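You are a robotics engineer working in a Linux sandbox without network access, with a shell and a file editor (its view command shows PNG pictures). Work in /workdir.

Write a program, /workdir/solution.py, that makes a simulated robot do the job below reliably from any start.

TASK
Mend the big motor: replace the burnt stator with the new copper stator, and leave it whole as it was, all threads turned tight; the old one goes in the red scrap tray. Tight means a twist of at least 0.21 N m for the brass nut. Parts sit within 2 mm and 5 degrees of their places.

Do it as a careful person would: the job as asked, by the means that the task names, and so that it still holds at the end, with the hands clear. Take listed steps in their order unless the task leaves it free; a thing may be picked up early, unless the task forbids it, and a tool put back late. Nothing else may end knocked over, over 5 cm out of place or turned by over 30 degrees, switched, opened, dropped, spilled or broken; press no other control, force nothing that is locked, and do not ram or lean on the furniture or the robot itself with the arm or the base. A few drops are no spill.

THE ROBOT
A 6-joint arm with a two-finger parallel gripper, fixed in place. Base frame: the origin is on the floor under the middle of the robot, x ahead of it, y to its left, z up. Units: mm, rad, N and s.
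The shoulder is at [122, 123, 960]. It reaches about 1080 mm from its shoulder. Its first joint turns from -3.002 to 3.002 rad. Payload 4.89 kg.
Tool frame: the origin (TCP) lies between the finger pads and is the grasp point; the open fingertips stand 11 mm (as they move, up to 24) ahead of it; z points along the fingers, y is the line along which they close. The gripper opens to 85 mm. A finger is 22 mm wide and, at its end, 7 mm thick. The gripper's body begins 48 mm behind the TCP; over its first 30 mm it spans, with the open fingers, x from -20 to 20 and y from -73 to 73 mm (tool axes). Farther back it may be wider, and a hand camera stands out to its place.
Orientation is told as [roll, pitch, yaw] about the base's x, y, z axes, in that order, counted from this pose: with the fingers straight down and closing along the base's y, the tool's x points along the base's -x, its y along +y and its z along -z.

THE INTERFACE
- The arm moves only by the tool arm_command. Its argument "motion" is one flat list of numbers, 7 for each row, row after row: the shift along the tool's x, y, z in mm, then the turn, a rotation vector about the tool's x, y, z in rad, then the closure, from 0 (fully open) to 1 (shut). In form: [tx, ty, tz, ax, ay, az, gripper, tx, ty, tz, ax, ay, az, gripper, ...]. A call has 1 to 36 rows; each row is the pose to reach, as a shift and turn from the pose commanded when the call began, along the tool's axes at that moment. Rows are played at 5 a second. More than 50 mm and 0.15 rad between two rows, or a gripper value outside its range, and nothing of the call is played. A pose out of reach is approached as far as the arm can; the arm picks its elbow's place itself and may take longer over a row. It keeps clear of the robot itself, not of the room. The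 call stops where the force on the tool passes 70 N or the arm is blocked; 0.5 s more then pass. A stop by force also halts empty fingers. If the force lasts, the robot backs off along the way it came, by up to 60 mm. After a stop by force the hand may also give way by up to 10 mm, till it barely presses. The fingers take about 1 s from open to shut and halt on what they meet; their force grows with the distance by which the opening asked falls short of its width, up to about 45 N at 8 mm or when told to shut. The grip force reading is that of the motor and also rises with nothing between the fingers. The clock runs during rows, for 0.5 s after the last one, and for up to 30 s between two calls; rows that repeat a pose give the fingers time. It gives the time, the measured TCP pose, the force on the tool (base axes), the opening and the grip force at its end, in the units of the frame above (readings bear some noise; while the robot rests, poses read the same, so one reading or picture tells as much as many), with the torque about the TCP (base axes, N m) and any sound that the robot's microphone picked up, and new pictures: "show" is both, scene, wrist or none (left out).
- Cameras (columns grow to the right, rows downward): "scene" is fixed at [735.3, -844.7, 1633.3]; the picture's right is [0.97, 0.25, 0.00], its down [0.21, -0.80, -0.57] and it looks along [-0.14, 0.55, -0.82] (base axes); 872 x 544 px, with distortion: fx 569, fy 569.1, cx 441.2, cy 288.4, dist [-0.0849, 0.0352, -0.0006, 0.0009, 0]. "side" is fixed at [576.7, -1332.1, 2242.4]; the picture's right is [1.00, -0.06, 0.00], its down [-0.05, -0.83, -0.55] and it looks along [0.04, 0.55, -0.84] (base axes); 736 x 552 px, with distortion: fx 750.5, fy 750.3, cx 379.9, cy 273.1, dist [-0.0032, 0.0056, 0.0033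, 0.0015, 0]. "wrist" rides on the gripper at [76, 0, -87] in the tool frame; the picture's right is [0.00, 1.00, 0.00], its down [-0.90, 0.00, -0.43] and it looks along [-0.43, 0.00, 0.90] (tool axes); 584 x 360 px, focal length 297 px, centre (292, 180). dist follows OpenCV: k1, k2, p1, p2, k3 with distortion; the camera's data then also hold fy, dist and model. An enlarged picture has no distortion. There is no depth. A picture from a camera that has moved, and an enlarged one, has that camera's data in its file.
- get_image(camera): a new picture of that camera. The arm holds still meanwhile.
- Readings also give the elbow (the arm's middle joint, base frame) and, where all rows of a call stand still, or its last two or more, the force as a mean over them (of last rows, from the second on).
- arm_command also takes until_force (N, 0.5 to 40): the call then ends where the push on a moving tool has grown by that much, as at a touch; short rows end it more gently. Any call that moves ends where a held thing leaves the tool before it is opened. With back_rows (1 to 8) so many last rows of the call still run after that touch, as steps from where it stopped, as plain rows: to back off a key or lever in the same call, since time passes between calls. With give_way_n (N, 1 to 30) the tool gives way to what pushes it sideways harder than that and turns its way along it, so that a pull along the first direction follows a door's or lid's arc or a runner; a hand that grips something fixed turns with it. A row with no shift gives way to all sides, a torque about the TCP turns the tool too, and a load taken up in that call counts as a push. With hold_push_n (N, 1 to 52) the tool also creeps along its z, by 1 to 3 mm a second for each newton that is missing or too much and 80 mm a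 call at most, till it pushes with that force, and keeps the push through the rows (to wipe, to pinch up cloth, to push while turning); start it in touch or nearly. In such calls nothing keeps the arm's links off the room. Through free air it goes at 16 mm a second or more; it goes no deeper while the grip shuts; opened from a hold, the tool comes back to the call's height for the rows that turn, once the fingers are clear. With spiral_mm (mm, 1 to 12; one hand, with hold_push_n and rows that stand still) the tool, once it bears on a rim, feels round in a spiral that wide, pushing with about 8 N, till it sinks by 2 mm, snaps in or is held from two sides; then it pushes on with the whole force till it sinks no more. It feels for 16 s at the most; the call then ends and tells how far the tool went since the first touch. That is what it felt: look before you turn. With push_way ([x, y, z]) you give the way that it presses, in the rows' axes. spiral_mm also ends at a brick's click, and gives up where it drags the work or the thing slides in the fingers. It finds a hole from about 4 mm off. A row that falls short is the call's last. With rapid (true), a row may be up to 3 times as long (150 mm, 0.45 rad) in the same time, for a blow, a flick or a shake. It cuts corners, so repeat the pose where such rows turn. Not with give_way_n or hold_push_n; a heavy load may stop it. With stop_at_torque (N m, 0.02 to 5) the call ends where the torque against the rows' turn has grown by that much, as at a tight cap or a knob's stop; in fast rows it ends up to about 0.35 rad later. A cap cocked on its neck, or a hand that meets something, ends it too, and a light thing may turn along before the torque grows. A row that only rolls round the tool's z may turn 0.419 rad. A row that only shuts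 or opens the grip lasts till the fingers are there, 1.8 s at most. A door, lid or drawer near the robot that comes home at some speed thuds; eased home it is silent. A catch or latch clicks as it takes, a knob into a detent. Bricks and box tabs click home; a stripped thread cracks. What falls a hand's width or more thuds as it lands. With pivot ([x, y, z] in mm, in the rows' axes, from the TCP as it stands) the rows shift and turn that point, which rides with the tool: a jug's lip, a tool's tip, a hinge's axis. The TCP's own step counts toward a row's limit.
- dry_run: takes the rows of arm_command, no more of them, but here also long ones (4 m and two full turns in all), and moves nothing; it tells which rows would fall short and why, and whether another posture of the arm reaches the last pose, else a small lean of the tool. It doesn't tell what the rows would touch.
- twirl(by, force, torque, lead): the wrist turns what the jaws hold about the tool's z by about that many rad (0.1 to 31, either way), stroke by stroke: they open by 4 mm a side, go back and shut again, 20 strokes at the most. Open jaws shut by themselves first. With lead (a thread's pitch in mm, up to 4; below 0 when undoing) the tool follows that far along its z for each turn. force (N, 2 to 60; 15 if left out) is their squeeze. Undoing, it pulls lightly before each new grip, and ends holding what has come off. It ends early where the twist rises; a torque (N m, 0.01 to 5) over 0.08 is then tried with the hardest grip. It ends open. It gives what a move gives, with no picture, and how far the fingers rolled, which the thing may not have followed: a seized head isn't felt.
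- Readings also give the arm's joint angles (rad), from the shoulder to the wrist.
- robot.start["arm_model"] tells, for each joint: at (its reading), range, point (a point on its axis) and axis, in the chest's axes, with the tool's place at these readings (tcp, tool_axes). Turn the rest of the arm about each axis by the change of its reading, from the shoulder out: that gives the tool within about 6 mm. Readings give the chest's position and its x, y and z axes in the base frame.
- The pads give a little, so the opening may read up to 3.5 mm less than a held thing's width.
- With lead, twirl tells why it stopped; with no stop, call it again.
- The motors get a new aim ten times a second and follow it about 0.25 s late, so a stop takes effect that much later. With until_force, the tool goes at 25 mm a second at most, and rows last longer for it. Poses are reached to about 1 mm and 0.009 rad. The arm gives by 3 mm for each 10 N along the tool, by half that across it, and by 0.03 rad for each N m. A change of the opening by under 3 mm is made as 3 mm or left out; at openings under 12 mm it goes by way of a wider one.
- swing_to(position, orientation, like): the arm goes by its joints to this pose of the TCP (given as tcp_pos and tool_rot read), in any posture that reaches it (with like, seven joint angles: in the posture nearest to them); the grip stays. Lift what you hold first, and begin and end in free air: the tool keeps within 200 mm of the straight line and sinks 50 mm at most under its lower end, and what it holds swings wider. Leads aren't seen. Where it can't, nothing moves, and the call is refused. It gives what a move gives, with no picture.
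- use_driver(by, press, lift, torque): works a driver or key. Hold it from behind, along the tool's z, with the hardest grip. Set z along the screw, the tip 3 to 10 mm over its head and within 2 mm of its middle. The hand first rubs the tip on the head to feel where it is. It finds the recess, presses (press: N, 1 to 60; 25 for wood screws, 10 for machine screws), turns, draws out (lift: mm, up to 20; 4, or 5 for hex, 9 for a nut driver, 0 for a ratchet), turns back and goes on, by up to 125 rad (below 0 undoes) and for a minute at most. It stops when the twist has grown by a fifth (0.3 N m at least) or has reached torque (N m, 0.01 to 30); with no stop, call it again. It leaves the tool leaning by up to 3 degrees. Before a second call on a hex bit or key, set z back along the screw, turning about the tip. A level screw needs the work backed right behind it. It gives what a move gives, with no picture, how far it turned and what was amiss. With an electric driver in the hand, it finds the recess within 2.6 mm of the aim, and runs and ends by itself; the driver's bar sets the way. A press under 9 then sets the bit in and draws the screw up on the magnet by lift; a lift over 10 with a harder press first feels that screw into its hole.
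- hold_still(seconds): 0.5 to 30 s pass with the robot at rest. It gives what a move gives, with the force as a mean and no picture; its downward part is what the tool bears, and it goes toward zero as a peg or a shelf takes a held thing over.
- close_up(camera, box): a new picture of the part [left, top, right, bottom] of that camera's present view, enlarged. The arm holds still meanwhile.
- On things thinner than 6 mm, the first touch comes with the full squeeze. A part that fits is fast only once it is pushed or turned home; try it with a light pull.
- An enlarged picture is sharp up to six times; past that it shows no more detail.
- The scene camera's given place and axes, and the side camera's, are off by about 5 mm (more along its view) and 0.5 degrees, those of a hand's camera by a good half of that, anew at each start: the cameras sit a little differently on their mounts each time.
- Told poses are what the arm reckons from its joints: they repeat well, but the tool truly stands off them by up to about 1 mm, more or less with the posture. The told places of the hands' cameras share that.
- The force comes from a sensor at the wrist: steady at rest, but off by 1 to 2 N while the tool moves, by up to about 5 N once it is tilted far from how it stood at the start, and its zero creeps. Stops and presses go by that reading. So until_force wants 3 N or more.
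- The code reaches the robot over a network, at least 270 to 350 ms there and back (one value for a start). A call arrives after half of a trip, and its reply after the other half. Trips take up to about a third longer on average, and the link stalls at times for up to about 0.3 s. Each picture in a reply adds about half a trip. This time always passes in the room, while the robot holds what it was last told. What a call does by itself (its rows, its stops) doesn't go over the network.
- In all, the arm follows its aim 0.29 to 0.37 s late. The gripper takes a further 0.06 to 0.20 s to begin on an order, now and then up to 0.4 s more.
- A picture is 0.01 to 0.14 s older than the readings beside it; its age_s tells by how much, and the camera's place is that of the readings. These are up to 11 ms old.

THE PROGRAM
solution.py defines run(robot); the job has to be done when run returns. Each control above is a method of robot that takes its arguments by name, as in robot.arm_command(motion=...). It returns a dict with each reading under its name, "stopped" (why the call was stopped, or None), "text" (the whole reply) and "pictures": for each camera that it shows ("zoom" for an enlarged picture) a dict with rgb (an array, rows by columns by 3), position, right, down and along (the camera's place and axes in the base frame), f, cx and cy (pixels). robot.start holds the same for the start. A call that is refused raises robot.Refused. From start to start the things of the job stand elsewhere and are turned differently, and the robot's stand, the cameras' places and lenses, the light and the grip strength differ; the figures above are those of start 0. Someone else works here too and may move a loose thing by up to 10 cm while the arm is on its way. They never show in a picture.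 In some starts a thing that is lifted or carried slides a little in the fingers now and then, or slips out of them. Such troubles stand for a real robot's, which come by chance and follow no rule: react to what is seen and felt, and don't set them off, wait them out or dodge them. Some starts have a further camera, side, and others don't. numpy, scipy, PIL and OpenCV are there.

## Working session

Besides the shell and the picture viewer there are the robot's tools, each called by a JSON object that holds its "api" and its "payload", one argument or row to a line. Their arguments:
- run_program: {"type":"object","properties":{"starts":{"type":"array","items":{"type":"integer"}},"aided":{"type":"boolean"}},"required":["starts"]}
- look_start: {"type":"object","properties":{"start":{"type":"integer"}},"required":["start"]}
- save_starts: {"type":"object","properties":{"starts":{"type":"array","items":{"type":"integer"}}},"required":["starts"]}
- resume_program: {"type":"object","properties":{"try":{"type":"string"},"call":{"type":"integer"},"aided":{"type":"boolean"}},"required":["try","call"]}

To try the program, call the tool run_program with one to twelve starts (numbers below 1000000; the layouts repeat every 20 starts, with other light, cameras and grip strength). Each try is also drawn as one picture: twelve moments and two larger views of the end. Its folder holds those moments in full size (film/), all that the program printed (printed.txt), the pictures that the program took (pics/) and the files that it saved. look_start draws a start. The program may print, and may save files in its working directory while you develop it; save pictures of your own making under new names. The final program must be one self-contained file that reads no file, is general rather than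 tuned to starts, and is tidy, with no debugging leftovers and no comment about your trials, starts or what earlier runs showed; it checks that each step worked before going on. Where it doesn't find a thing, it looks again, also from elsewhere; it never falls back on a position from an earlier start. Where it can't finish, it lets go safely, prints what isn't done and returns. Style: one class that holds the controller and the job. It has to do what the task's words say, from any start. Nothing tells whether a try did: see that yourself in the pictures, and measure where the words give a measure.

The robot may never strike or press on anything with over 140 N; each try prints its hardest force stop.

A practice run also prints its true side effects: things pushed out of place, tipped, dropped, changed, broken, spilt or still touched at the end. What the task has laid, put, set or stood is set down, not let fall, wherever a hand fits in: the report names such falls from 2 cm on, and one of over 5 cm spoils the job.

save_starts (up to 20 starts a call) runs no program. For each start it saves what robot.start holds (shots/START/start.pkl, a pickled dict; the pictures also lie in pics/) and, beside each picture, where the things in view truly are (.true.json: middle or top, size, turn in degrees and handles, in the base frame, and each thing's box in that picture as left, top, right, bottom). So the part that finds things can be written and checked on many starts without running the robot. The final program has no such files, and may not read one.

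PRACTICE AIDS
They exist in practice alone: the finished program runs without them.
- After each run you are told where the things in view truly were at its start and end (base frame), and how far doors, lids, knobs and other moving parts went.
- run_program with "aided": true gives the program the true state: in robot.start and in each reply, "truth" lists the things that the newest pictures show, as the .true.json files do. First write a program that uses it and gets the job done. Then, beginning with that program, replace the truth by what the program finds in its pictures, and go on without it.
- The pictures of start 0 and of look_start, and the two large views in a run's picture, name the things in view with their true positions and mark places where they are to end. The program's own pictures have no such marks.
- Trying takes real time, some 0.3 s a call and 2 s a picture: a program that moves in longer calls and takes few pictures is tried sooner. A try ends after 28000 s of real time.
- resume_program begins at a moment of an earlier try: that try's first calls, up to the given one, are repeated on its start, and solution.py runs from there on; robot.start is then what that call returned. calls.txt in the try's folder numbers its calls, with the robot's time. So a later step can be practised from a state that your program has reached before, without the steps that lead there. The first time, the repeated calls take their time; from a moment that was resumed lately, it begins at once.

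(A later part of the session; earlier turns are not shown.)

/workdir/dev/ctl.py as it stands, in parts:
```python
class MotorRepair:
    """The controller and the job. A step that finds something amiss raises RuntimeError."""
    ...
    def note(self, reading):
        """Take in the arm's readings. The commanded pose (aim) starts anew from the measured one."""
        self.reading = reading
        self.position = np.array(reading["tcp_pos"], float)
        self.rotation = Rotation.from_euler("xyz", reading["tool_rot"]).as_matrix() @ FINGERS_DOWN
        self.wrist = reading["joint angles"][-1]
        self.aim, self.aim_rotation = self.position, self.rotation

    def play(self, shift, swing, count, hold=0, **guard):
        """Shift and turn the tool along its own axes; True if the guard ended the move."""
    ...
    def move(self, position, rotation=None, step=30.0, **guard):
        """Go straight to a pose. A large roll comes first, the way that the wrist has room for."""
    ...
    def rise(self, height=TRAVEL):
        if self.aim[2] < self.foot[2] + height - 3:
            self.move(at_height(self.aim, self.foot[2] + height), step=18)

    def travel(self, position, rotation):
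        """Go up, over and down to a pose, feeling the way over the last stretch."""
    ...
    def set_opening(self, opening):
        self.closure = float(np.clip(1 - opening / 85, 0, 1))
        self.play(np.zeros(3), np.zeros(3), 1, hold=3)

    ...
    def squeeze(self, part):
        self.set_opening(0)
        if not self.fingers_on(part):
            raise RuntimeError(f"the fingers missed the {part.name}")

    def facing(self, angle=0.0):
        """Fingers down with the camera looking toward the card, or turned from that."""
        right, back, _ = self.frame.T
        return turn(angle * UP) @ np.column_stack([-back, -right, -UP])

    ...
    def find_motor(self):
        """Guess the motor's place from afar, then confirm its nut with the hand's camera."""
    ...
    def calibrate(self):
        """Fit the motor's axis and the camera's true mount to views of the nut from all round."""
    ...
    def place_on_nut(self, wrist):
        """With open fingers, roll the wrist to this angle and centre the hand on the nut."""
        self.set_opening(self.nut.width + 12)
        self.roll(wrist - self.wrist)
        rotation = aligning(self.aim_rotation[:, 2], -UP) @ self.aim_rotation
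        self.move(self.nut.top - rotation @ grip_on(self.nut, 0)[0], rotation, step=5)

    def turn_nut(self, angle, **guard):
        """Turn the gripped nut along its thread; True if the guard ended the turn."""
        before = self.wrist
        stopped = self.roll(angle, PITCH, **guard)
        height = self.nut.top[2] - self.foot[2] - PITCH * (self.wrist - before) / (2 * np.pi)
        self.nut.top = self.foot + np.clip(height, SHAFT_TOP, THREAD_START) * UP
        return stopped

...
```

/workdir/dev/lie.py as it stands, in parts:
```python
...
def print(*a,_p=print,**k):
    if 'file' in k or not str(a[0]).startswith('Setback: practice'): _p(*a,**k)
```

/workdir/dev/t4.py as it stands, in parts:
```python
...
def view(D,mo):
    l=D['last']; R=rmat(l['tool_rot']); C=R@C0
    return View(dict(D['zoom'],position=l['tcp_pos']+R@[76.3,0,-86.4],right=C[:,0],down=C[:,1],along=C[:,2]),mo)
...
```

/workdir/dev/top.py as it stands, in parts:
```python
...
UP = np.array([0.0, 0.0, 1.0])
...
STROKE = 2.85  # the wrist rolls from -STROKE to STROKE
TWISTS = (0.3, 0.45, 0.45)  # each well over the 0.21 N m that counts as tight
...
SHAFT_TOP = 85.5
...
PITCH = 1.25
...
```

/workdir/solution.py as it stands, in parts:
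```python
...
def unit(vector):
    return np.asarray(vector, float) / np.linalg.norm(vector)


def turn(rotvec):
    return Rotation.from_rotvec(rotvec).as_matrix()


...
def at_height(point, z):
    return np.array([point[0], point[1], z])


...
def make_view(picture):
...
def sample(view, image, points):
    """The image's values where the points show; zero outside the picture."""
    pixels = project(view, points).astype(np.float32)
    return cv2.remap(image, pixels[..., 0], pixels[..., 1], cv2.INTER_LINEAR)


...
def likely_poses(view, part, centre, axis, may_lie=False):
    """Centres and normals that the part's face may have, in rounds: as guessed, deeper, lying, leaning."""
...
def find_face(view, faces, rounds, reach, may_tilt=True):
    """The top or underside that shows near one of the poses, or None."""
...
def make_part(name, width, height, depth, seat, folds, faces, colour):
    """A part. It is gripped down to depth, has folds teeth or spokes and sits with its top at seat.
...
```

View /workdir/dev/spokes_417.png

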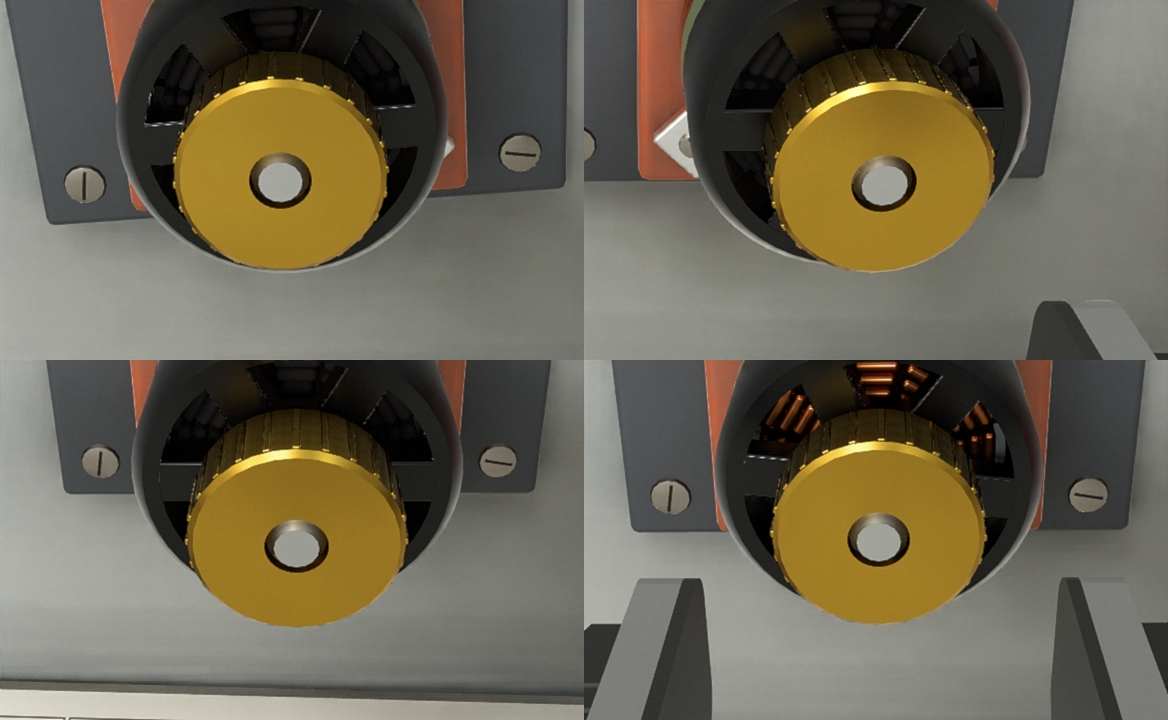

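```bash
cd /workdir && cat > dev/spin.py <<'E'
import sys, glob, json, cv2, numpy as np
sys.path.insert(0,'/workdir')
import solution as S
def load(p):
    j=json.load(open(p[:-4]+'.json')); j['rgb']=cv2.imread(p)[...,::-1]
    return S.make_view(j)
def nut(view):
    h,w=view.rgb.shape[:2]
    ray=view.axes@np.array([(w/2-view.middle[0])/view.focal[0],(h/2-view.middle[1])/view.focal[1],1])
    g=view.origin+ray*(825.5-view.origin[2])/ray[2]
    part=S.make_part("nut",30,15,12.5,85.5,0,(S.NUT_TOP,S.NUT_UNDERSIDE),S.BRASS)
    return S.find_face(view,part.faces,S.likely_poses(view,part,g,S.UP)[:2],10)
def rect(view,c,right):
    back=np.cross(S.UP,right); s=np.arange(-280,281)*0.1
    return S.sample(view,view.rgb,c-15*S.UP+s[None,:,None]*right-s[:,None,None]*back)
def spin(view,c,right):
    """spoke edges: lines parallel to the spoke, half a width off"""
    img=cv2.GaussianBlur(np.log(view.rgb.mean(2)+8),(0,0),1.2)
    best=[]
    for a in np.radians(np.arange(-15,15.01,.25)):
        tot=0
        for k in range(4):
            d=S.turn((a+k*np.pi/3)*S.UP)@right; n=np.cross(S.UP,d)
            for side in (1,-1):
                if (k==0 and side<0) or (k==3 and side>0): continue
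                sc=[]
                r=np.linspace(16,19.3,14)[None,:,None]
                P=c-15*S.UP+r*d
                o=HW
                g=S.sample(view,img,P+side*(o-.3)*n)-S.sample(view,img,P+side*(o+.3)*n)
                tot+=np.minimum(np.abs(g),.4).mean()
        best.append((tot,np.degrees(a)))
    return max(best)
HW=3.0
tiles=[]
for d in sys.argv[1:]:
    z=sorted(glob.glob(d+'/pics/*_zoom.png'),key=lambda p:int(p.split('/')[-1].split('_')[0]))
    out=[]
    for p in (z[2],z[-1]):
        v=load(p); f=nut(v)
        right=S.unit(S.at_height(load(z[2]).axes[:,0],0))
        out.append(spin(v,f.centre,right))
        t=np.clip(255*(rect(v,f.centre,right)/255)**.5,0,255).astype(np.uint8)[:330]
    t=cv2.resize(np.ascontiguousarray(t[...,::-1]),None,fx=.55,fy=.55); cv2.putText(t,f"{d[-3:]} {out[1][1]-out[0][1]:+.1f}",(4,16),0,.55,(0,255,0),2); tiles.append(t)
    print(d,'before %.2f (%.2f) after %.2f (%.2f) change %+.2f'%(out[0][1],out[0][0],out[1][1],out[1][0],out[1][1]-out[0][1]))
while len(tiles)%4: tiles.append(tiles[0]*0)
cv2.imwrite('dev/spin.png',np.vstack([np.hstack(tiles[i:i+4]) for i in range(0,len(tiles),4)]))
E
python3 dev/spin.py runs/032_* runs/033_*
```

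```text
runs/032_start400 before -1.25 (1.72) after 0.25 (1.29) change +1.50
runs/032_start401 before -1.00 (1.24) after 2.50 (1.21) change +3.50
runs/032_start402 before -1.25 (1.63) after -0.75 (1.31) change +0.50
runs/032_start403 before 0.00 (2.01) after -0.25 (1.41) change -0.25
runs/032_start404 before -0.75 (1.43) after -1.00 (1.26) change -0.25
runs/032_start405 before -1.50 (1.50) after -4.25 (1.57) change -2.75
runs/032_start406 before -0.75 (1.82) after 1.50 (1.80) change +2.25
runs/032_start407 before -0.75 (1.75) after 1.75 (1.66) change +2.50
runs/032_start408 before -0.25 (1.73) after -4.75 (1.72) change -4.50
runs/032_start409 before -0.50 (1.54) after -4.25 (1.63) change -3.75
runs/033_start410 before 0.00 (2.01) after -2.75 (1.64) change -2.75
runs/033_start411 before -0.50 (1.62) after -1.50 (1.56) change -1.00
runs/033_start412 before -0.75 (1.78) after 1.75 (1.60) change +2.50
runs/033_start413 before -0.75 (1.42) after 3.25 (1.58) change +4.00
runs/033_start414 before -0.25 (1.70) after -5.00 (1.61) change -4.75
runs/033_start415 before -0.75 (1.55) after 14.75 (1.72) change +15.50
runs/033_start416 before -1.00 (1.85) after -3.50 (1.75) change -2.50
runs/033_start417 before 0.25 (1.60) after 15.00 (1.88) change +14.75
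runs/033_start418 before -1.00 (1.64) after 2.25 (1.64) change +3.25
runs/033_start419 before 0.50 (1.49) after -3.75 (1.53) change -4.25
```

View /workdir/dev/spin.png

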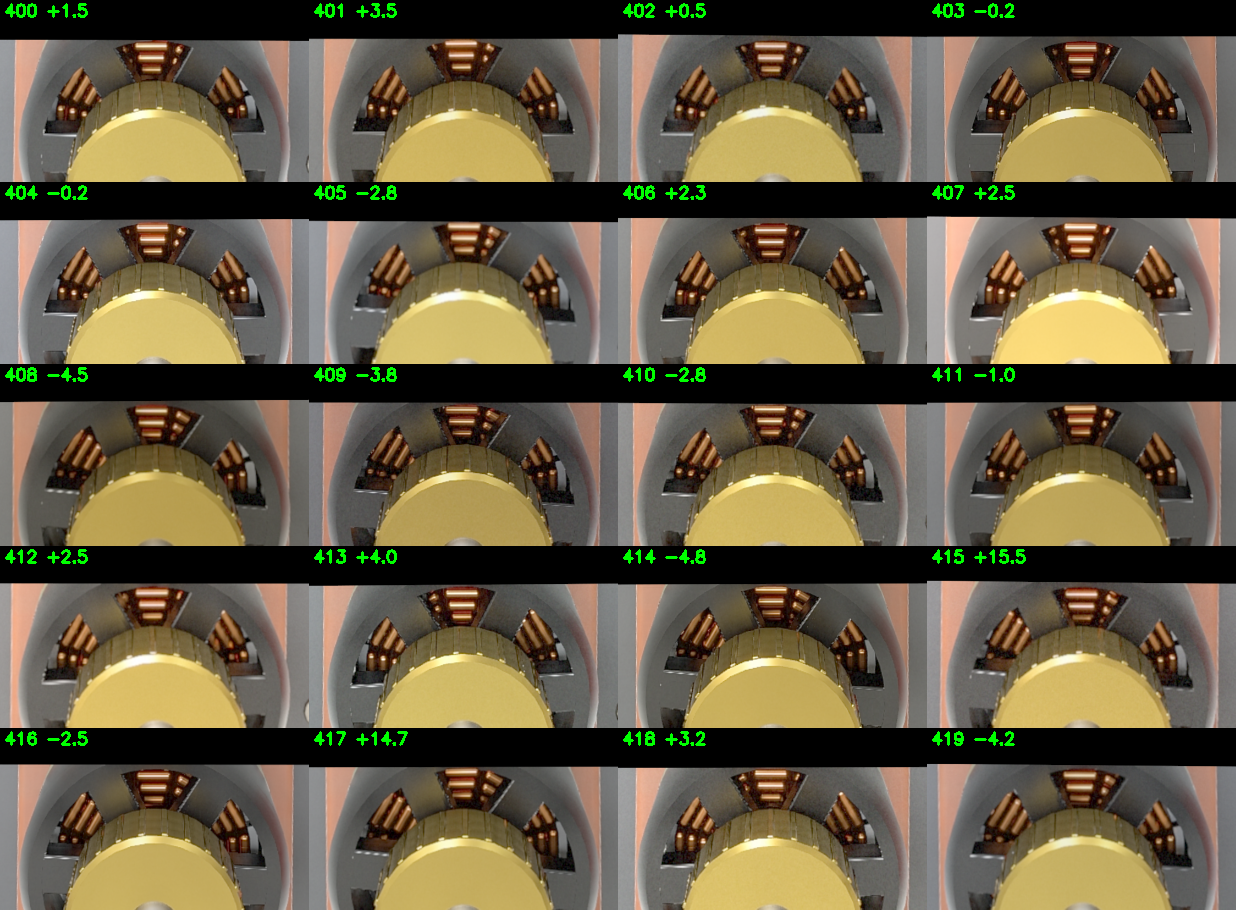

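```bash
cd /workdir && sed -i 's/np.arange(-15,15.01,.25)/np.arange(-10,10.01,.25)/' dev/spin.py && python3 dev/spin.py runs/033_start41{4,5,7} ; cat dev/trace.py; diff <(cat dev/top.py dev/ctl.py) solution.py && echo same; awk '{print $1,$2,$4}' runs/033_start415/calls.txt | tail -110 | tr '\n' ';'; ls runs/033_start415/pics | tail -14 | tr '\n' ' '
```

```text
runs/033_start414 before -0.25 (1.70) after -5.00 (1.61) change -4.75
runs/033_start415 before -0.75 (1.55) after -5.25 (1.71) change -4.50
runs/033_start417 before 0.25 (1.60) after -6.00 (1.72) change -6.25


# ---- development trace (not part of the final program) ----
import time as _time, pickle as _pickle, traceback as _tb
_me=[]; _log=open('log.txt','w'); _depth=[0]; _truth={}; _n=[0]; _q=[0]
np.set_printoptions(precision=2,suppress=True,linewidth=200)
def _w(*a): print(' '*_depth[0],*a,file=_log,flush=True)
def _f(x):
    if isinstance(x,SimpleNamespace): return getattr(x,'name','view')
    if isinstance(x,np.ndarray): return str(np.round(x,2)) if x.ndim==1 else 'R'
    if isinstance(x,(tuple,list)): return '('+','.join(_f(y) for y in x[:3])+')'
    if callable(x): return x.__name__
    if isinstance(x,float): return '%.2f'%x
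    return str(x)
_TN={'nut':'brass nut','bell':'large motor bell','burnt stator':'burnt stator','copper stator':'copper stator'}
class _Robot:
    def __init__(s,r): s._r=r; s.start=r.start; s.Refused=r.Refused
    def __getattr__(s,k):
        f=getattr(s._r,k)
        def g(**kw):
            rep=f(**kw)
            for t in rep.get('truth',[]) or []:
                if 'centre' in t: _truth[t['name']]=t
            if k=='arm_command' and rep['stopped'] and 'left the tool' in rep['stopped'] and _me:
                m=_me[0]; p=(np.array(rep['tcp_pos'])-m.foot)@m.frame; _w('!SLIP at',np.round(p)); print('SLIP',m.held and m.held.name,np.round(p))
            if k=='twirl': _w('twirl',kw['torque'],rep['stopped'],rep.get('fingers rolled'))
            if k=='arm_command':
                if rep['stopped'] and 'changed by as much' not in rep['stopped']: _w('!STOP',rep['clock'],rep['stopped'][:160],rep['gripper_width'])
                for l in rep['text'].split('\n'):
                    if 'sound' in l or 'heard' in l or 'out of reach' in l: _w('!TEXT',l[:160])
            return rep
        return g
_fr=fit_rings
def fit_rings(*a):
    r=_fr(*a); _q[0]=max(_q[0],r[0]); return r
def _wrap(name):
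    f=getattr(MotorRepair,name)
    def g(s,*a,**k):
        head=name+'('+', '.join(_f(x) for x in a)+')'
        leaf=name in('measure','lower','plan','turn_nut','squeeze','twist','reaches')
        if not leaf: _w('%.0f'%s.reading['clock'],head)
        _depth[0]+=1; _q[0]=0
        try: r=f(s,*a,**k)
        except RuntimeError as e:
            _depth[0]-=1; _w('!RAISE',name,e); raise
        _depth[0]-=1; x=''
        if name=='measure':
            t=_truth.get(_TN[a[0].name]); x='q %.2f'%_q[0]
            if r: x+=' tilt %.1f%s'%(np.degrees(tilt_of(r.axis)),' INV'*r.inverted)
            if t: x+=' true %s tilt %s yaw %s'%(t['centre'],t['tilt'],t['yaw'])
            _pickle.dump(dict(view=s._view,part=a[0].name,args=a[1:],kw=k,result=r and (r.centre,r.axis,r.inverted),truth=dict(_truth)),open('z_%03d.pkl'%_n[0],'wb')); x+=' z%d'%_n[0]; _n[0]+=1
            _w('%.0f'%s.reading['clock'],'measure',a[0].name,_f(a[1]),'->',_f(r.centre) if r else '!None',x); return r
        if name=='plan' and r: x='lean %.0f yaw %.0f'%(np.degrees(tilt_of(-r[1][:,2])),np.degrees(np.arctan2(-r[1][0,1],r[1][1,1])))
        if name=='plan': head='plan '+a[0].name
        if name=='lower': x='top %s F %s'%(_f(s.held_face()[0]),s.reading['contact_force'])
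        if name in('turn_nut','squeeze'): x='w %s gf %s F %s T %s j6 %.2f z %.1f'%(s.reading['gripper_width'],s.reading['grasp_force'],s.reading['contact_force'],s.reading['wrist_torque'][2],s.wrist,s.position[2])
        if name in('calibrate','touch_nut','find_motor'): x='foot %s eye %s frame %.1f'%(_f(s.foot),_f(s.eye_offset),np.degrees(np.arctan2(s.frame[1,0],s.frame[0,0])))
        if name=='survey': x='tray %s card %s spots %d'%(_f(s.tray),_f((s.card[0]-s.foot)@s.card[1]),len(s.spots))
        if name=='twist': print('%.2f'%r,end=' ',file=_log); return r
        if leaf or x: _w('%.0f'%s.reading['clock'],head if leaf else name,'->',_f(r),x)
        return r
    g.__name__=name; setattr(MotorRepair,name,g)
for _m in 'measure lower plan turn_nut squeeze calibrate touch_nut find_motor survey search approach pick carry release park lay_down scrap mount unscrew screw_down tighten let_go'.split(): _wrap(_m)
_pl=MotorRepair.play; _ef=open('err.txt','w')
def _play(s,shift,swing,count,hold=0,**g):
    r=_pl(s,shift,swing,count,hold,**g)
    print(s.reading['clock'],np.linalg.norm(shift),np.linalg.norm(swing),int(r),np.linalg.norm(s.reading['contact_force']),*(s.position-s.aim),*Rotation.from_matrix(s.rotation@s.aim_rotation.T).as_rotvec(),file=_ef,flush=True); return r
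MotorRepair.play=_play
_vo=MotorRepair.view_of
def _view_of(s,c,p):
    v=_vo(s,c,p); s._view=SimpleNamespace(**{**vars(v),'rgb':p['rgb']}); return v
MotorRepair.view_of=_view_of
_lk=MotorRepair.look
def _look(s,c='wrist'):
    v=_lk(s,c); _pickle.dump(dict(view=s._view,truth=dict(_truth),foot=s.foot),open('f_%03d.pkl'%_n[0],'wb')); _w('look',c,'f%d'%_n[0]); _n[0]+=1; return v
MotorRepair.look=_look
def run(robot):
    try: _me.append(MotorRepair(_Robot(robot))); _me[0].work()
    except Exception:
        _w(_tb.format_exc()); print(_tb.format_exc()[-600:])
same
177 326.3 arm_command;178 328.5 arm_command;179 328.8 close_up;180 329.5 dry_run;181 331.7 arm_command;182 333.3 arm_command;183 335.1 arm_command;184 336.7 arm_command;185 338.9 arm_command;186 339.2 close_up;187 342.4 arm_command;188 342.8 close_up;189 345.8 arm_command;190 348.2 arm_command;191 348.5 dry_run;192 350.4 arm_command;193 351.8 arm_command;194 352.2 close_up;195 353.8 arm_command;196 361.2 arm_command;197 363.4 arm_command;198 365.6 arm_command;199 365.9 close_up;200 366.6 dry_run;201 368.8 arm_command;202 370.1 arm_command;203 372.0 arm_command;204 373.6 arm_command;205 375.8 arm_command;206 376.1 close_up;207 379.3 arm_command;208 379.6 close_up;209 382.3 arm_command;210 384.7 arm_command;211 385.0 dry_run;212 386.8 arm_command;213 388.4 arm_command;214 388.8 close_up;215 390.4 arm_command;216 393.8 arm_command;217 396.4 arm_command;218 398.6 arm_command;219 398.9 close_up;220 399.6 dry_run;221 401.4 arm_command;222 402.9 arm_command;223 403.2 close_up;224 406.4 arm_command;225 406.7 close_up;226 408.9 arm_command;227 410.7 arm_command;228 412.1 arm_command;229 414.7 arm_command;230 416.1 arm_command;231 421.0 arm_command;232 423.2 arm_command;233 427.6 arm_command;234 429.0 arm_command;235 431.2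 arm_command;236 432.6 arm_command;237 437.8 arm_command;238 440.0 arm_command;239 444.5 arm_command;240 445.8 arm_command;241 448.0 arm_command;242 449.5 arm_command;243 453.9 arm_command;244 456.1 arm_command;245 460.6 arm_command;246 462.0 arm_command;247 464.1 arm_command;248 465.6 arm_command;249 470.1 arm_command;250 472.3 arm_command;251 476.6 arm_command;252 478.0 arm_command;253 480.2 arm_command;254 481.6 arm_command;255 486.0 arm_command;256 488.2 arm_command;257 492.6 arm_command;258 494.0 arm_command;259 496.2 arm_command;260 497.6 arm_command;261 502.0 arm_command;262 504.2 arm_command;263 508.6 arm_command;264 510.0 arm_command;265 512.4 arm_command;266 513.8 arm_command;267 517.4 arm_command;268 519.6 arm_command;269 521.4 arm_command;270 522.8 arm_command;271 536.2 twirl;272 538.0 arm_command;273 539.2 arm_command;274 540.6 arm_command;275 555.4 twirl;276 557.2 arm_command;277 558.5 arm_command;278 560.0 arm_command;279 573.4 twirl;280 575.2 arm_command;281 576.6 arm_command;282 578.6 arm_command;283 580.0 arm_command;284 580.4 close_up;285 580.9 dry_run;286 583.5 arm_command;245_zoom.json 245_zoom.png 247_zoom.json 247_zoom.png 254_zoom.json 254_zoom.png 259_zoom.json 259_zoom.png 263_zoom.json 263_zoom.png 265_zoom.json 265_zoom.png 331_zoom.json 331_zoom.png 
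```

```bash
cd /workdir && python3 - <<'E'
import glob, cv2, numpy as np
d='runs/033_start417/pics/'
z=sorted(glob.glob(d+'*_zoom.png'),key=lambda p:int(p.split('/')[-1].split('_')[0]))
print(len(z))
ims=[]
for p in z[:56]:
    im=cv2.resize(cv2.imread(p),(219,135)); im=(255*(im/255.)**.7).astype(np.uint8)
    cv2.putText(im,p.split('/')[-1][:3],(3,14),0,.5,(0,255,0),1); ims.append(im)
while len(ims)%7: ims.append(ims[0]*0)
cv2.imwrite('dev/all_417.png',np.vstack([np.hstack(ims[i:i+7]) for i in range(0,len(ims),7)]))
E
```

```text
62
```

View /workdir/dev/all_417.png

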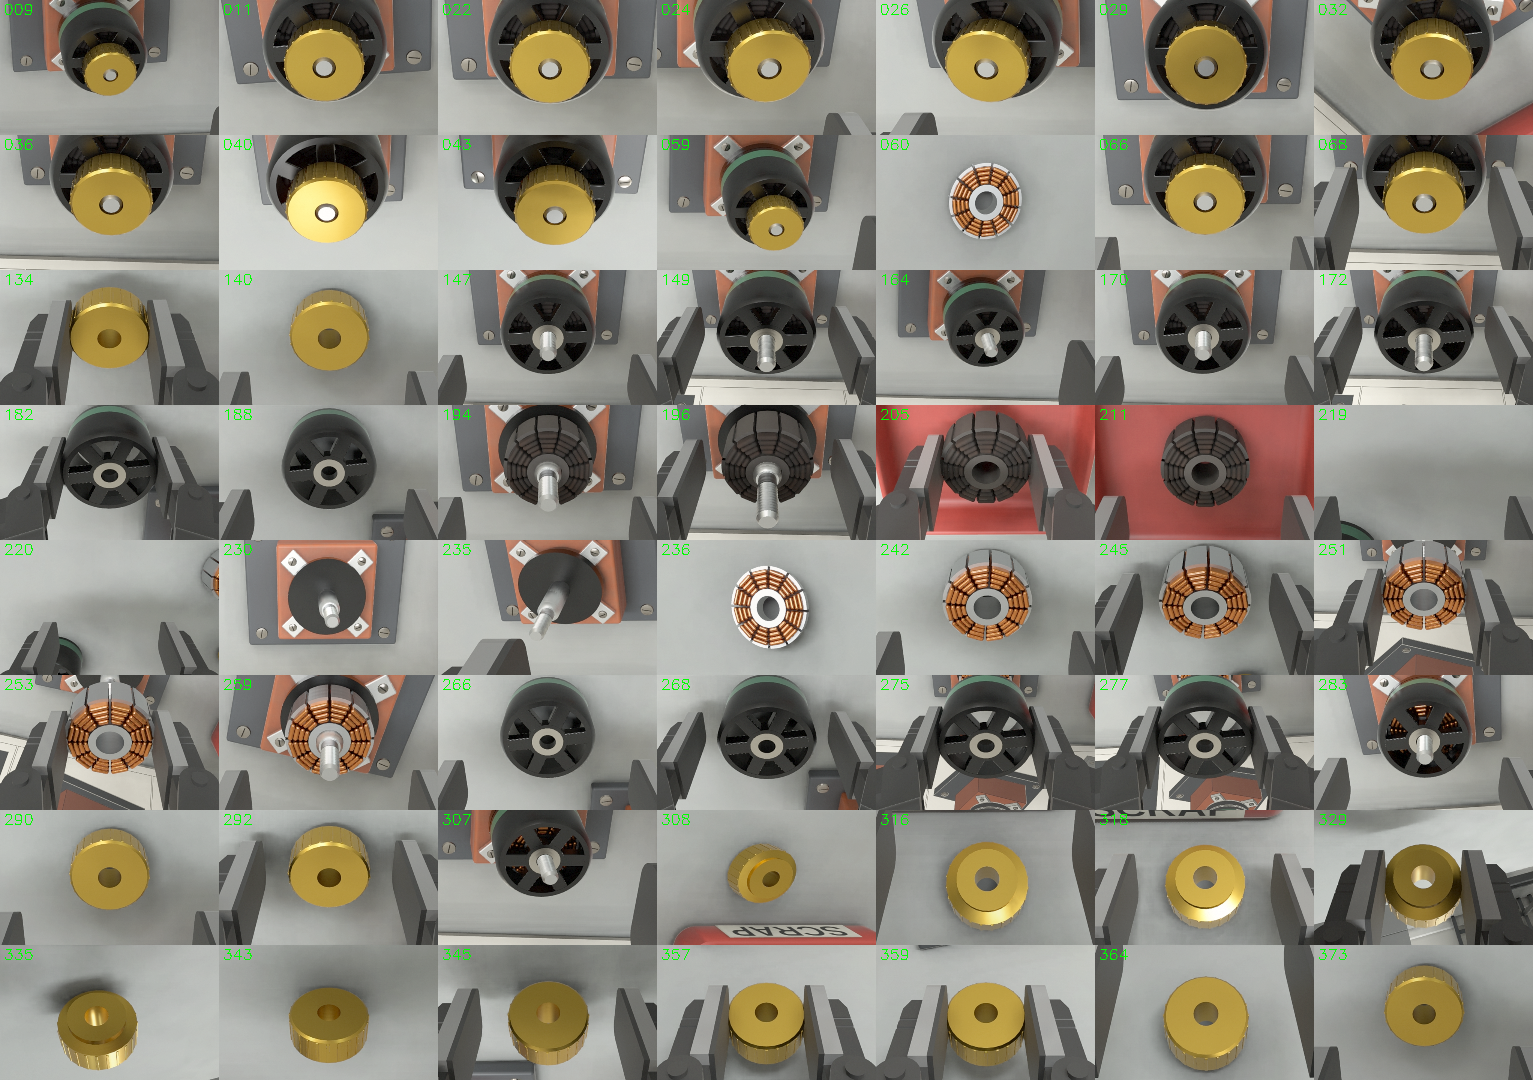

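```bash
cd /workdir && cat > dev/x_drag.py <<'E'


def run(robot):
    m = MotorRepair(robot)
    m.find_motor(); m.calibrate()
    rng = np.random.default_rng(int(abs(m.foot[0])))
    def yaw():
        rep = robot.get_image(camera="wrist")
        t = {t["name"]: t for t in rep["truth"] if "centre" in t}
        return t.get("large motor bell", {}).get("yaw")
    m.travel(m.foot + (SHAFT_TOP + 30) * UP, m.facing())
    print("start", yaw())
    for k in range(9):
        row = [yaw()]
        m.place_on_nut(STROKE); m.squeeze(m.nut)
        back = rng.uniform(2.0, 5.0)
        m.turn_nut(-back); m.set_opening(42); row.append(yaw())
        mode = k % 3
        m.place_on_nut(-STROKE); m.squeeze(m.nut)
        w0 = m.wrist
        if mode == 0:
            m.move(m.aim - UP)
            m.turn_nut(2 * STROKE, stop_at_torque=0.15)
        else:
            if mode == 1: m.move(m.aim - UP)
            for _ in range(2):
                if m.play(UP * PITCH * STROKE / (2 * np.pi), UP * STROKE, 35, stop_at_torque=0.06): break
        T = m.reading["wrist_torque"][2]; F = m.reading["contact_force"][2]; w = m.wrist - w0
        m.nut.top = m.foot + SHAFT_TOP * UP
        m.set_opening(42); row.append(yaw())
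        ex = []
        for twist in TWISTS:
            m.place_on_nut(0.0)
            m.note(robot.twirl(by=1.5, force=20, torque=twist, lead=PITCH))
            ex.append(("rose to the torque" in (m.reading["stopped"] or ""), m.reading.get("fingers rolled")))
            row.append(yaw())
        print("mode", mode, "back %.2f fwd %.2f T %.2f F %.1f" % (back, w, T, F), row, ex)
    m.set_opening(42); m.rise()
E
cat dev/top.py dev/ctl.py dev/x_drag.py > solution.py && python3 -m py_compile solution.py && echo ok
```

```text
ok
```

{"api": "run_program", "payload": {
  "starts": [403,415,417],
  "aided": true
}}

```text
start 403: the program ran to its end; ended at 894 s after 319 calls; force stops 0; side effects: none; picture: runs/034_start403/film.png
truly, at the start (base frame, mm): copper stator middle [619.0, -471.0, 751.0], turned -126.0 degrees; large motor bell middle [643.0, -332.0, 795.0], turned -45.0 degrees; brass nut middle [643.0, -332.0, 818.0], turned -45.0 degrees; burnt stator middle [643.0, -332.0, 790.0], turned -45.0 degrees; red scrap tray top [530.0, -205.0, 744.0], turned -45.0 degrees; red scrap tray middle [530.0, -205.0, 752.0], turned -45.0 degrees
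truly, at the end (base frame, mm): copper stator middle [619.0, -471.0, 751.0], turned -126.0 degrees; large motor bell middle [643.0, -332.0, 795.0], turned -57.0 degrees; brass nut middle [643.0, -332.0, 818.0], turned -103.0 degrees; burnt stator middle [643.0, -332.0, 790.0], turned -45.0 degrees; red scrap tray top [530.0, -205.0, 744.0], turned -45.0 degrees; leaflet middle [758.0, -185.0, 873.0], turned -46.0 degrees; red scrap tray middle [530.0, -205.0, 752.0], turned -45.0 degrees; red banana plug middle [851.0, -575.0, 746.0], turned -45.0 degrees; red test lead middle [816.0, -654.0, 743.0]; red banana plug middle [894.0, -619.0, 746.0], turned -45.0 degrees
start -45.0
mode 0 back 2.07 fwd 2.26 T -0.15 F 0.8 [-45.0, -43.0, -45.0, -47.0, -49.0, -51.0] [(True, 0.122), (True, 0.0), (True, 0.122)]
mode 1 back 2.23 fwd 0.82 T -0.07 F 0.3 [-51.0, -49.0, -50.0, -56.0, -56.0, -56.0] [(True, 1.047), (True, 0.279), (True, 0.332)]
mode 2 back 3.94 fwd 2.19 T -0.05 F 0.7 [-56.0, -55.0, -55.0, -57.0, -57.0, -57.0] [(True, 0.803), (True, 0.122), (True, 0.314)]
mode 0 back 4.30 fwd 3.62 T -0.10 F 0.4 [-57.0, -55.0, -56.0, -57.0, -57.0, -56.0] [(True, 0.279), (True, 0.0), (True, 0.262)]
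mode 1 back 2.47 fwd 1.17 T -0.04 F 0.6 [-56.0, -55.0, -55.0, -57.0, -57.0, -57.0] [(True, 1.1), (True, 0.0), (True, 0.297)]
mode 2 back 3.61 fwd 2.38 T -0.06 F 0.1 [-57.0, -55.0, -56.0, -58.0, -57.0, -57.0] [(True, 1.082), (True, 0.0), (True, 0.279)]
mode 0 back 2.80 fwd 2.10 T -0.18 F 0.8 [-57.0, -55.0, -56.0, -57.0, -56.0, -56.0] [(True, 0.541), (True, 0.279), (True, 0.332)]
mode 1 back 2.22 fwd 0.55 T -0.08 F 0.6 [-56.0, -55.0, -56.0, -58.0, -58.0, -57.0] [(True, 1.03), (True, 0.0), (True, 0.262)]
mode 2 back 2.77 fwd 1.58 T -0.07 F 0.2 [-57.0, -56.0, -56.0, -58.0, -58.0, -57.0] [(True, 0.873), (True, 0.122), (True, 0.297)]

start 415: the program ran to its end; ended at 897 s after 320 calls; force stops 0; side effects: none; picture: runs/034_start415/film.png
truly, at the start (base frame, mm): copper stator middle [728.0, -460.0, 751.0], turned 57.0 degrees; large motor bell middle [643.0, -332.0, 795.0], turned -45.0 degrees; brass nut middle [643.0, -332.0, 818.0], turned -45.0 degrees; burnt stator middle [643.0, -332.0, 790.0], turned -45.0 degrees; red scrap tray top [530.0, -205.0, 744.0], turned -45.0 degrees
truly, at the end (base frame, mm): copper stator middle [728.0, -460.0, 751.0], turned 57.0 degrees; large motor bell middle [643.0, -332.0, 795.0], turned -57.0 degrees; brass nut middle [643.0, -332.0, 818.0], turned -105.0 degrees; burnt stator middle [643.0, -332.0, 790.0], turned -45.0 degrees; red scrap tray top [530.0, -205.0, 744.0], turned -45.0 degrees; leaflet middle [819.0, -216.0, 873.0], turned -51.0 degrees; red scrap tray middle [530.0, -205.0, 752.0], turned -45.0 degrees; red banana plug middle [851.0, -575.0, 746.0], turned -45.0 degrees; red test lead middle [816.0, -654.0, 743.0]; red banana plug middle [894.0, -619.0, 746.0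], turned -45.0 degrees
start -45.0
mode 0 back 2.07 fwd 2.12 T -0.10 F 1.1 [-45.0, -44.0, -45.0, -49.0, -51.0, -53.0] [(True, 0.681), (True, 0.0), (True, 0.122)]
mode 1 back 2.23 fwd 0.99 T -0.08 F 0.4 [-53.0, -51.0, -52.0, -56.0, -56.0, -56.0] [(True, 1.012), (True, 0.0), (True, 0.332)]
mode 2 back 3.94 fwd 2.11 T -0.02 F 0.6 [-56.0, -55.0, -55.0, -57.0, -57.0, -56.0] [(True, 1.03), (True, 0.122), (True, 0.332)]
mode 0 back 4.30 fwd 3.68 T -0.18 F 0.0 [-56.0, -55.0, -56.0, -56.0, -56.0, -56.0] [(True, 0.209), (True, 0.122), (True, 0.122)]
mode 1 back 2.47 fwd 0.79 T -0.05 F -0.1 [-56.0, -55.0, -56.0, -57.0, -57.0, -56.0] [(True, 1.117), (True, 0.122), (True, 0.122)]
mode 2 back 3.61 fwd 2.40 T -0.07 F 0.0 [-56.0, -55.0, -56.0, -57.0, -57.0, -57.0] [(True, 0.803), (True, 0.576), (True, 0.279)]
mode 0 back 2.80 fwd 2.04 T -0.17 F 0.6 [-57.0, -55.0, -56.0, -57.0, -56.0, -56.0] [(True, 0.524), (True, 0.122), (True, 0.332)]
mode 1 back 2.22 fwd 0.58 T -0.06 F 0.4 [-56.0, -55.0, -56.0, -57.0, -57.0, -57.0] [(True, 1.03), (True, 0.122), (True, 0.297)]
mode 2 back 2.77 fwd 1.51 T -0.03 F -0.4 [-57.0, -56.0, -56.0, -57.0, -57.0, -57.0] [(True, 1.1), (True, 0.122), (True, 0.297)]

start 417: the program ran to its end; ended at 898 s after 322 calls; force stops 0; side effects: none; picture: runs/034_start417/film.png
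truly, at the start (base frame, mm): copper stator middle [481.0, -541.0, 751.0], turned 141.0 degrees; large motor bell middle [573.0, -403.0, 795.0], turned -45.0 degrees; brass nut middle [573.0, -403.0, 818.0], turned -45.0 degrees; burnt stator middle [573.0, -403.0, 790.0], turned -45.0 degrees; red scrap tray top [460.0, -276.0, 744.0], turned -45.0 degrees; red scrap tray middle [460.0, -276.0, 752.0], turned -45.0 degrees
truly, at the end (base frame, mm): copper stator middle [481.0, -541.0, 751.0], turned 141.0 degrees; large motor bell middle [573.0, -403.0, 795.0], turned -56.0 degrees; brass nut middle [573.0, -403.0, 818.0], turned -106.0 degrees; burnt stator middle [573.0, -403.0, 790.0], turned -45.0 degrees; red scrap tray top [460.0, -276.0, 744.0], turned -45.0 degrees; leaflet middle [717.0, -255.0, 873.0], turned -47.0 degrees; red scrap tray middle [460.0, -276.0, 752.0], turned -45.0 degrees; red banana plug middle [780.0, -646.0, 746.0], turned -45.0 degrees; red test lead middle [745.0, -724.0, 743.0]; red banana plug middle [824.0, -689.0, 746.0], turned -45.0 degrees
start -45.0
mode 0 back 3.82 fwd 4.17 T -0.22 F 1.1 [-45.0, -43.0, -45.0, -45.0, -47.0, -48.0] [(True, 0.0), (True, 0.297), (True, 0.0)]
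mode 1 back 2.71 fwd 1.05 T -0.07 F 0.8 [-48.0, -46.0, -46.0, -52.0, -56.0, -56.0] [(True, 1.047), (True, 0.454), (True, 0.122)]
mode 2 back 4.67 fwd 3.47 T -0.09 F 0.3 [-56.0, -55.0, -56.0, -57.0, -57.0, -56.0] [(True, 1.117), (True, 0.506), (True, 0.122)]
mode 0 back 4.94 fwd 4.02 T -0.10 F 1.5 [-56.0, -55.0, -56.0, -56.0, -57.0, -56.0] [(True, 0.436), (True, 0.506), (True, 0.14)]
mode 1 back 4.19 fwd 3.09 T -0.12 F 0.2 [-56.0, -56.0, -56.0, -57.0, -57.0, -56.0] [(True, 0.768), (True, 0.506), (True, 0.122)]
mode 2 back 2.76 fwd 1.44 T -0.07 F 0.2 [-56.0, -55.0, -56.0, -57.0, -57.0, -57.0] [(True, 1.012), (True, 0.506), (True, 0.122)]
mode 0 back 2.30 fwd 1.41 T -0.15 F 0.8 [-57.0, -55.0, -56.0, -57.0, -57.0, -56.0] [(True, 0.454), (True, 0.0), (True, 0.14)]
mode 1 back 4.69 fwd 3.34 T -0.07 F 1.2 [-56.0, -55.0, -56.0, -57.0, -57.0, -56.0] [(True, 1.012), (True, 0.506), (True, 0.14)]
mode 2 back 3.89 fwd 2.62 T -0.08 F 0.0 [-56.0, -55.0, -56.0, -57.0, -57.0, -56.0] [(True, 0.803), (True, 0.489), (True, 0.14)]
```

```bash
cd /workdir && cp dev/final_v3.py solution.py && cat > dev/spin2.py <<'E'
import sys, glob, json, cv2, numpy as np
sys.path.insert(0,'/workdir')
src=open('dev/spin.py').read().split('tiles=[]')[0]; exec(src)
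def harm(view,c,frame,r0,r1,cap,a0=np.pi,n=120):
    angles=a0+(np.arange(-1,n+1)+.5)*np.pi/120
    out=np.column_stack([np.cos(angles),np.sin(angles)])@frame[:,:2].T
    img=cv2.GaussianBlur(np.log(view.rgb.mean(2)+8),(0,0),1.0)
    g=S.sample(view,img,c+np.linspace(r0,r1,12)[:,None,None]*out)
    gaps=np.minimum(np.abs(g[:,2:]-g[:,:-2]),cap).mean(0)
    return np.degrees(np.angle(-gaps@np.exp(6j*angles[1:-1]))/6)
def lines(view,c,frame,hw=3.0,cap=.4,mode=0):
    img=cv2.GaussianBlur(np.log(view.rgb.mean(2)+8),(0,0),1.2)
    skews=np.arange(-.26,.261,.004)
    ang=skews[:,None]-np.arange(4)*np.pi/3
    d=np.stack([np.cos(ang),np.sin(ang)],-1)@frame[:,:2].T; n=np.cross(S.UP,d)
    r=np.linspace(16.5,19,10)[:,None]
    def at(o): 
        P=c+r*d[:,:,None]+o*n[:,:,None]
        return S.sample(view,img,P.reshape(len(skews),-1,3)).reshape(len(skews),4,-1)
    e=lambda o: np.minimum(np.abs(at(o-.3)-at(o+.3)),cap).mean(2)
    edge=e(-hw)[:,:3].sum(1)+e(hw)[:,1:].sum(1)
    inner=sum(e(o).sum(1) for o in np.arange(-2.1,2.2,.6))
    sc=edge-mode*inner
    return np.degrees(skews[sc.argmax()])
R=[]
for d in sys.argv[1:]:
    z=sorted(glob.glob(d+'/pics/*_zoom.png'),key=lambda p:int(p.split('/')[-1].split('_')[0]))
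    right=S.unit(S.at_height(load(z[2]).axes[:,0],0)); frame=np.column_stack([-right,-np.cross(S.UP,right),S.UP])
    row=[]
    for p in (z[2],z[-1]):
        v=load(p); f=nut(v); c=f.centre-15*S.UP
        row+=[harm(v,c,frame,16.5,19,.2),harm(v,c,frame,16.5,19,.08),lines(v,c,frame),lines(v,c,frame,mode=.5),lines(v,c,frame,hw=3.2,mode=.5),lines(v,c,frame,hw=2.8,mode=.5)]
    print(d[-3:],np.degrees(np.arctan2(frame[1,0],frame[0,0])).round(1),np.round(row[:6],1),np.round(row[6:],1))
E
python3 dev/spin2.py runs/032_* runs/033_*
```

```text
400 -44.1 [-1.2 -1.2 -1.1 -1.1 -1.8 -2.3] [0.7 0.5 0.2 0.2 0.2 2.5]
401 -44.2 [ 0.2  0.5 -0.9 -0.9 -1.4 -1.8] [-0.8 -0.5  2.1 -1.4 -0.9 -2.1]
402 -44.5 [-0.2 -0.9 -1.1 -1.1 -1.8 -2.1] [ 0.5  0.4 -0.7 -0.7  0.5 -1.6]
403 -45.2 [-0.3  0.3  0.   0.  -0.7  0.9] [-1.1 -0.8 -0.2 -0.2 -0.2 -1.4]
404 -45.0 [ 0.1  0.  -0.7 -0.7 -0.5 -1.6] [-1.2 -1.1 -1.6 -1.6 -1.4 -2.5]
405 -44.0 [-0.4 -0.8 -1.6 -1.6 -2.1 -2.8] [-4.4 -3.8 -4.4 -4.4 -4.4 -5.5]
406 -44.6 [-0.8 -0.4 -0.7 -0.7 -1.1  0.2] [1.8 1.4 1.4 1.4 0.7 2.1]
407 -44.6 [-0.1  0.  -0.7 -0.7 -0.9 -2.1] [1.9 2.  1.6 1.8 1.1 2.3]
408 -45.1 [ 0.1  0.4 -0.2 -0.2 -0.7  0.2] [-6.1 -5.8 14.9 -4.8 -4.1 -4.8]
409 -44.5 [ 1.2  0.9 -0.5 -0.5 -0.5  0.7] [-4.9 -4.8 -4.4 -4.4 -4.1 -5.3]
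410 -45.2 [-0.1 -0.3  0.   0.  -0.7  0.7] [-2.7 -2.1 -2.8 -2.8 -2.8 -3.7]
411 -44.6 [ 0.2  0.2 -0.5 -0.5 -0.5 -1.6] [-0.9 -0.5 -1.6 -1.6 -1.8 -3. ]
412 -44.7 [-0.1  0.1 -0.7 -0.7 -0.9 -2.1] [2.4 2.3 1.6 1.6 1.4 2.5]
413 -44.5 [-0.1 -0.2 -0.7 -0.7 -0.7 -1.8] [4.4 4.3 3.2 3.2 3.  1.8]
414 -45.0 [-1.1 -0.7 -0.2 -0.2 -0.2  0.9] [-4.7 -4.4 14.9 -5.  -5.  -6.2]
415 -44.7 [ 0.6 -0.3 -0.7 -0.7  0.2 -1.8] [-5.5 -5.3 14.7 -5.3 -5.3 -6.4]
416 -44.5 [-0.7 -0.6 -0.9 -0.9 -1.4 -1.8] [-4.  -3.9 -3.7 -3.7 -3.4 -4.4]
417 -45.2 [ 1.4  1.2  0.   0.  -0.5  2.3] [-5.8 -5.2 14.9 -6.  -6.  -7.1]
418 -44.5 [-0.5  0.1 -0.9 -0.9 -1.6 -2.1] [3.  2.8 2.3 2.3 1.8 3. ]
419 -45.7 [ 1.2  1.2  0.5  0.5  0.  -0.5] [-4.1 -4.  -3.9 -3.9 -2.8 -4.8]
```

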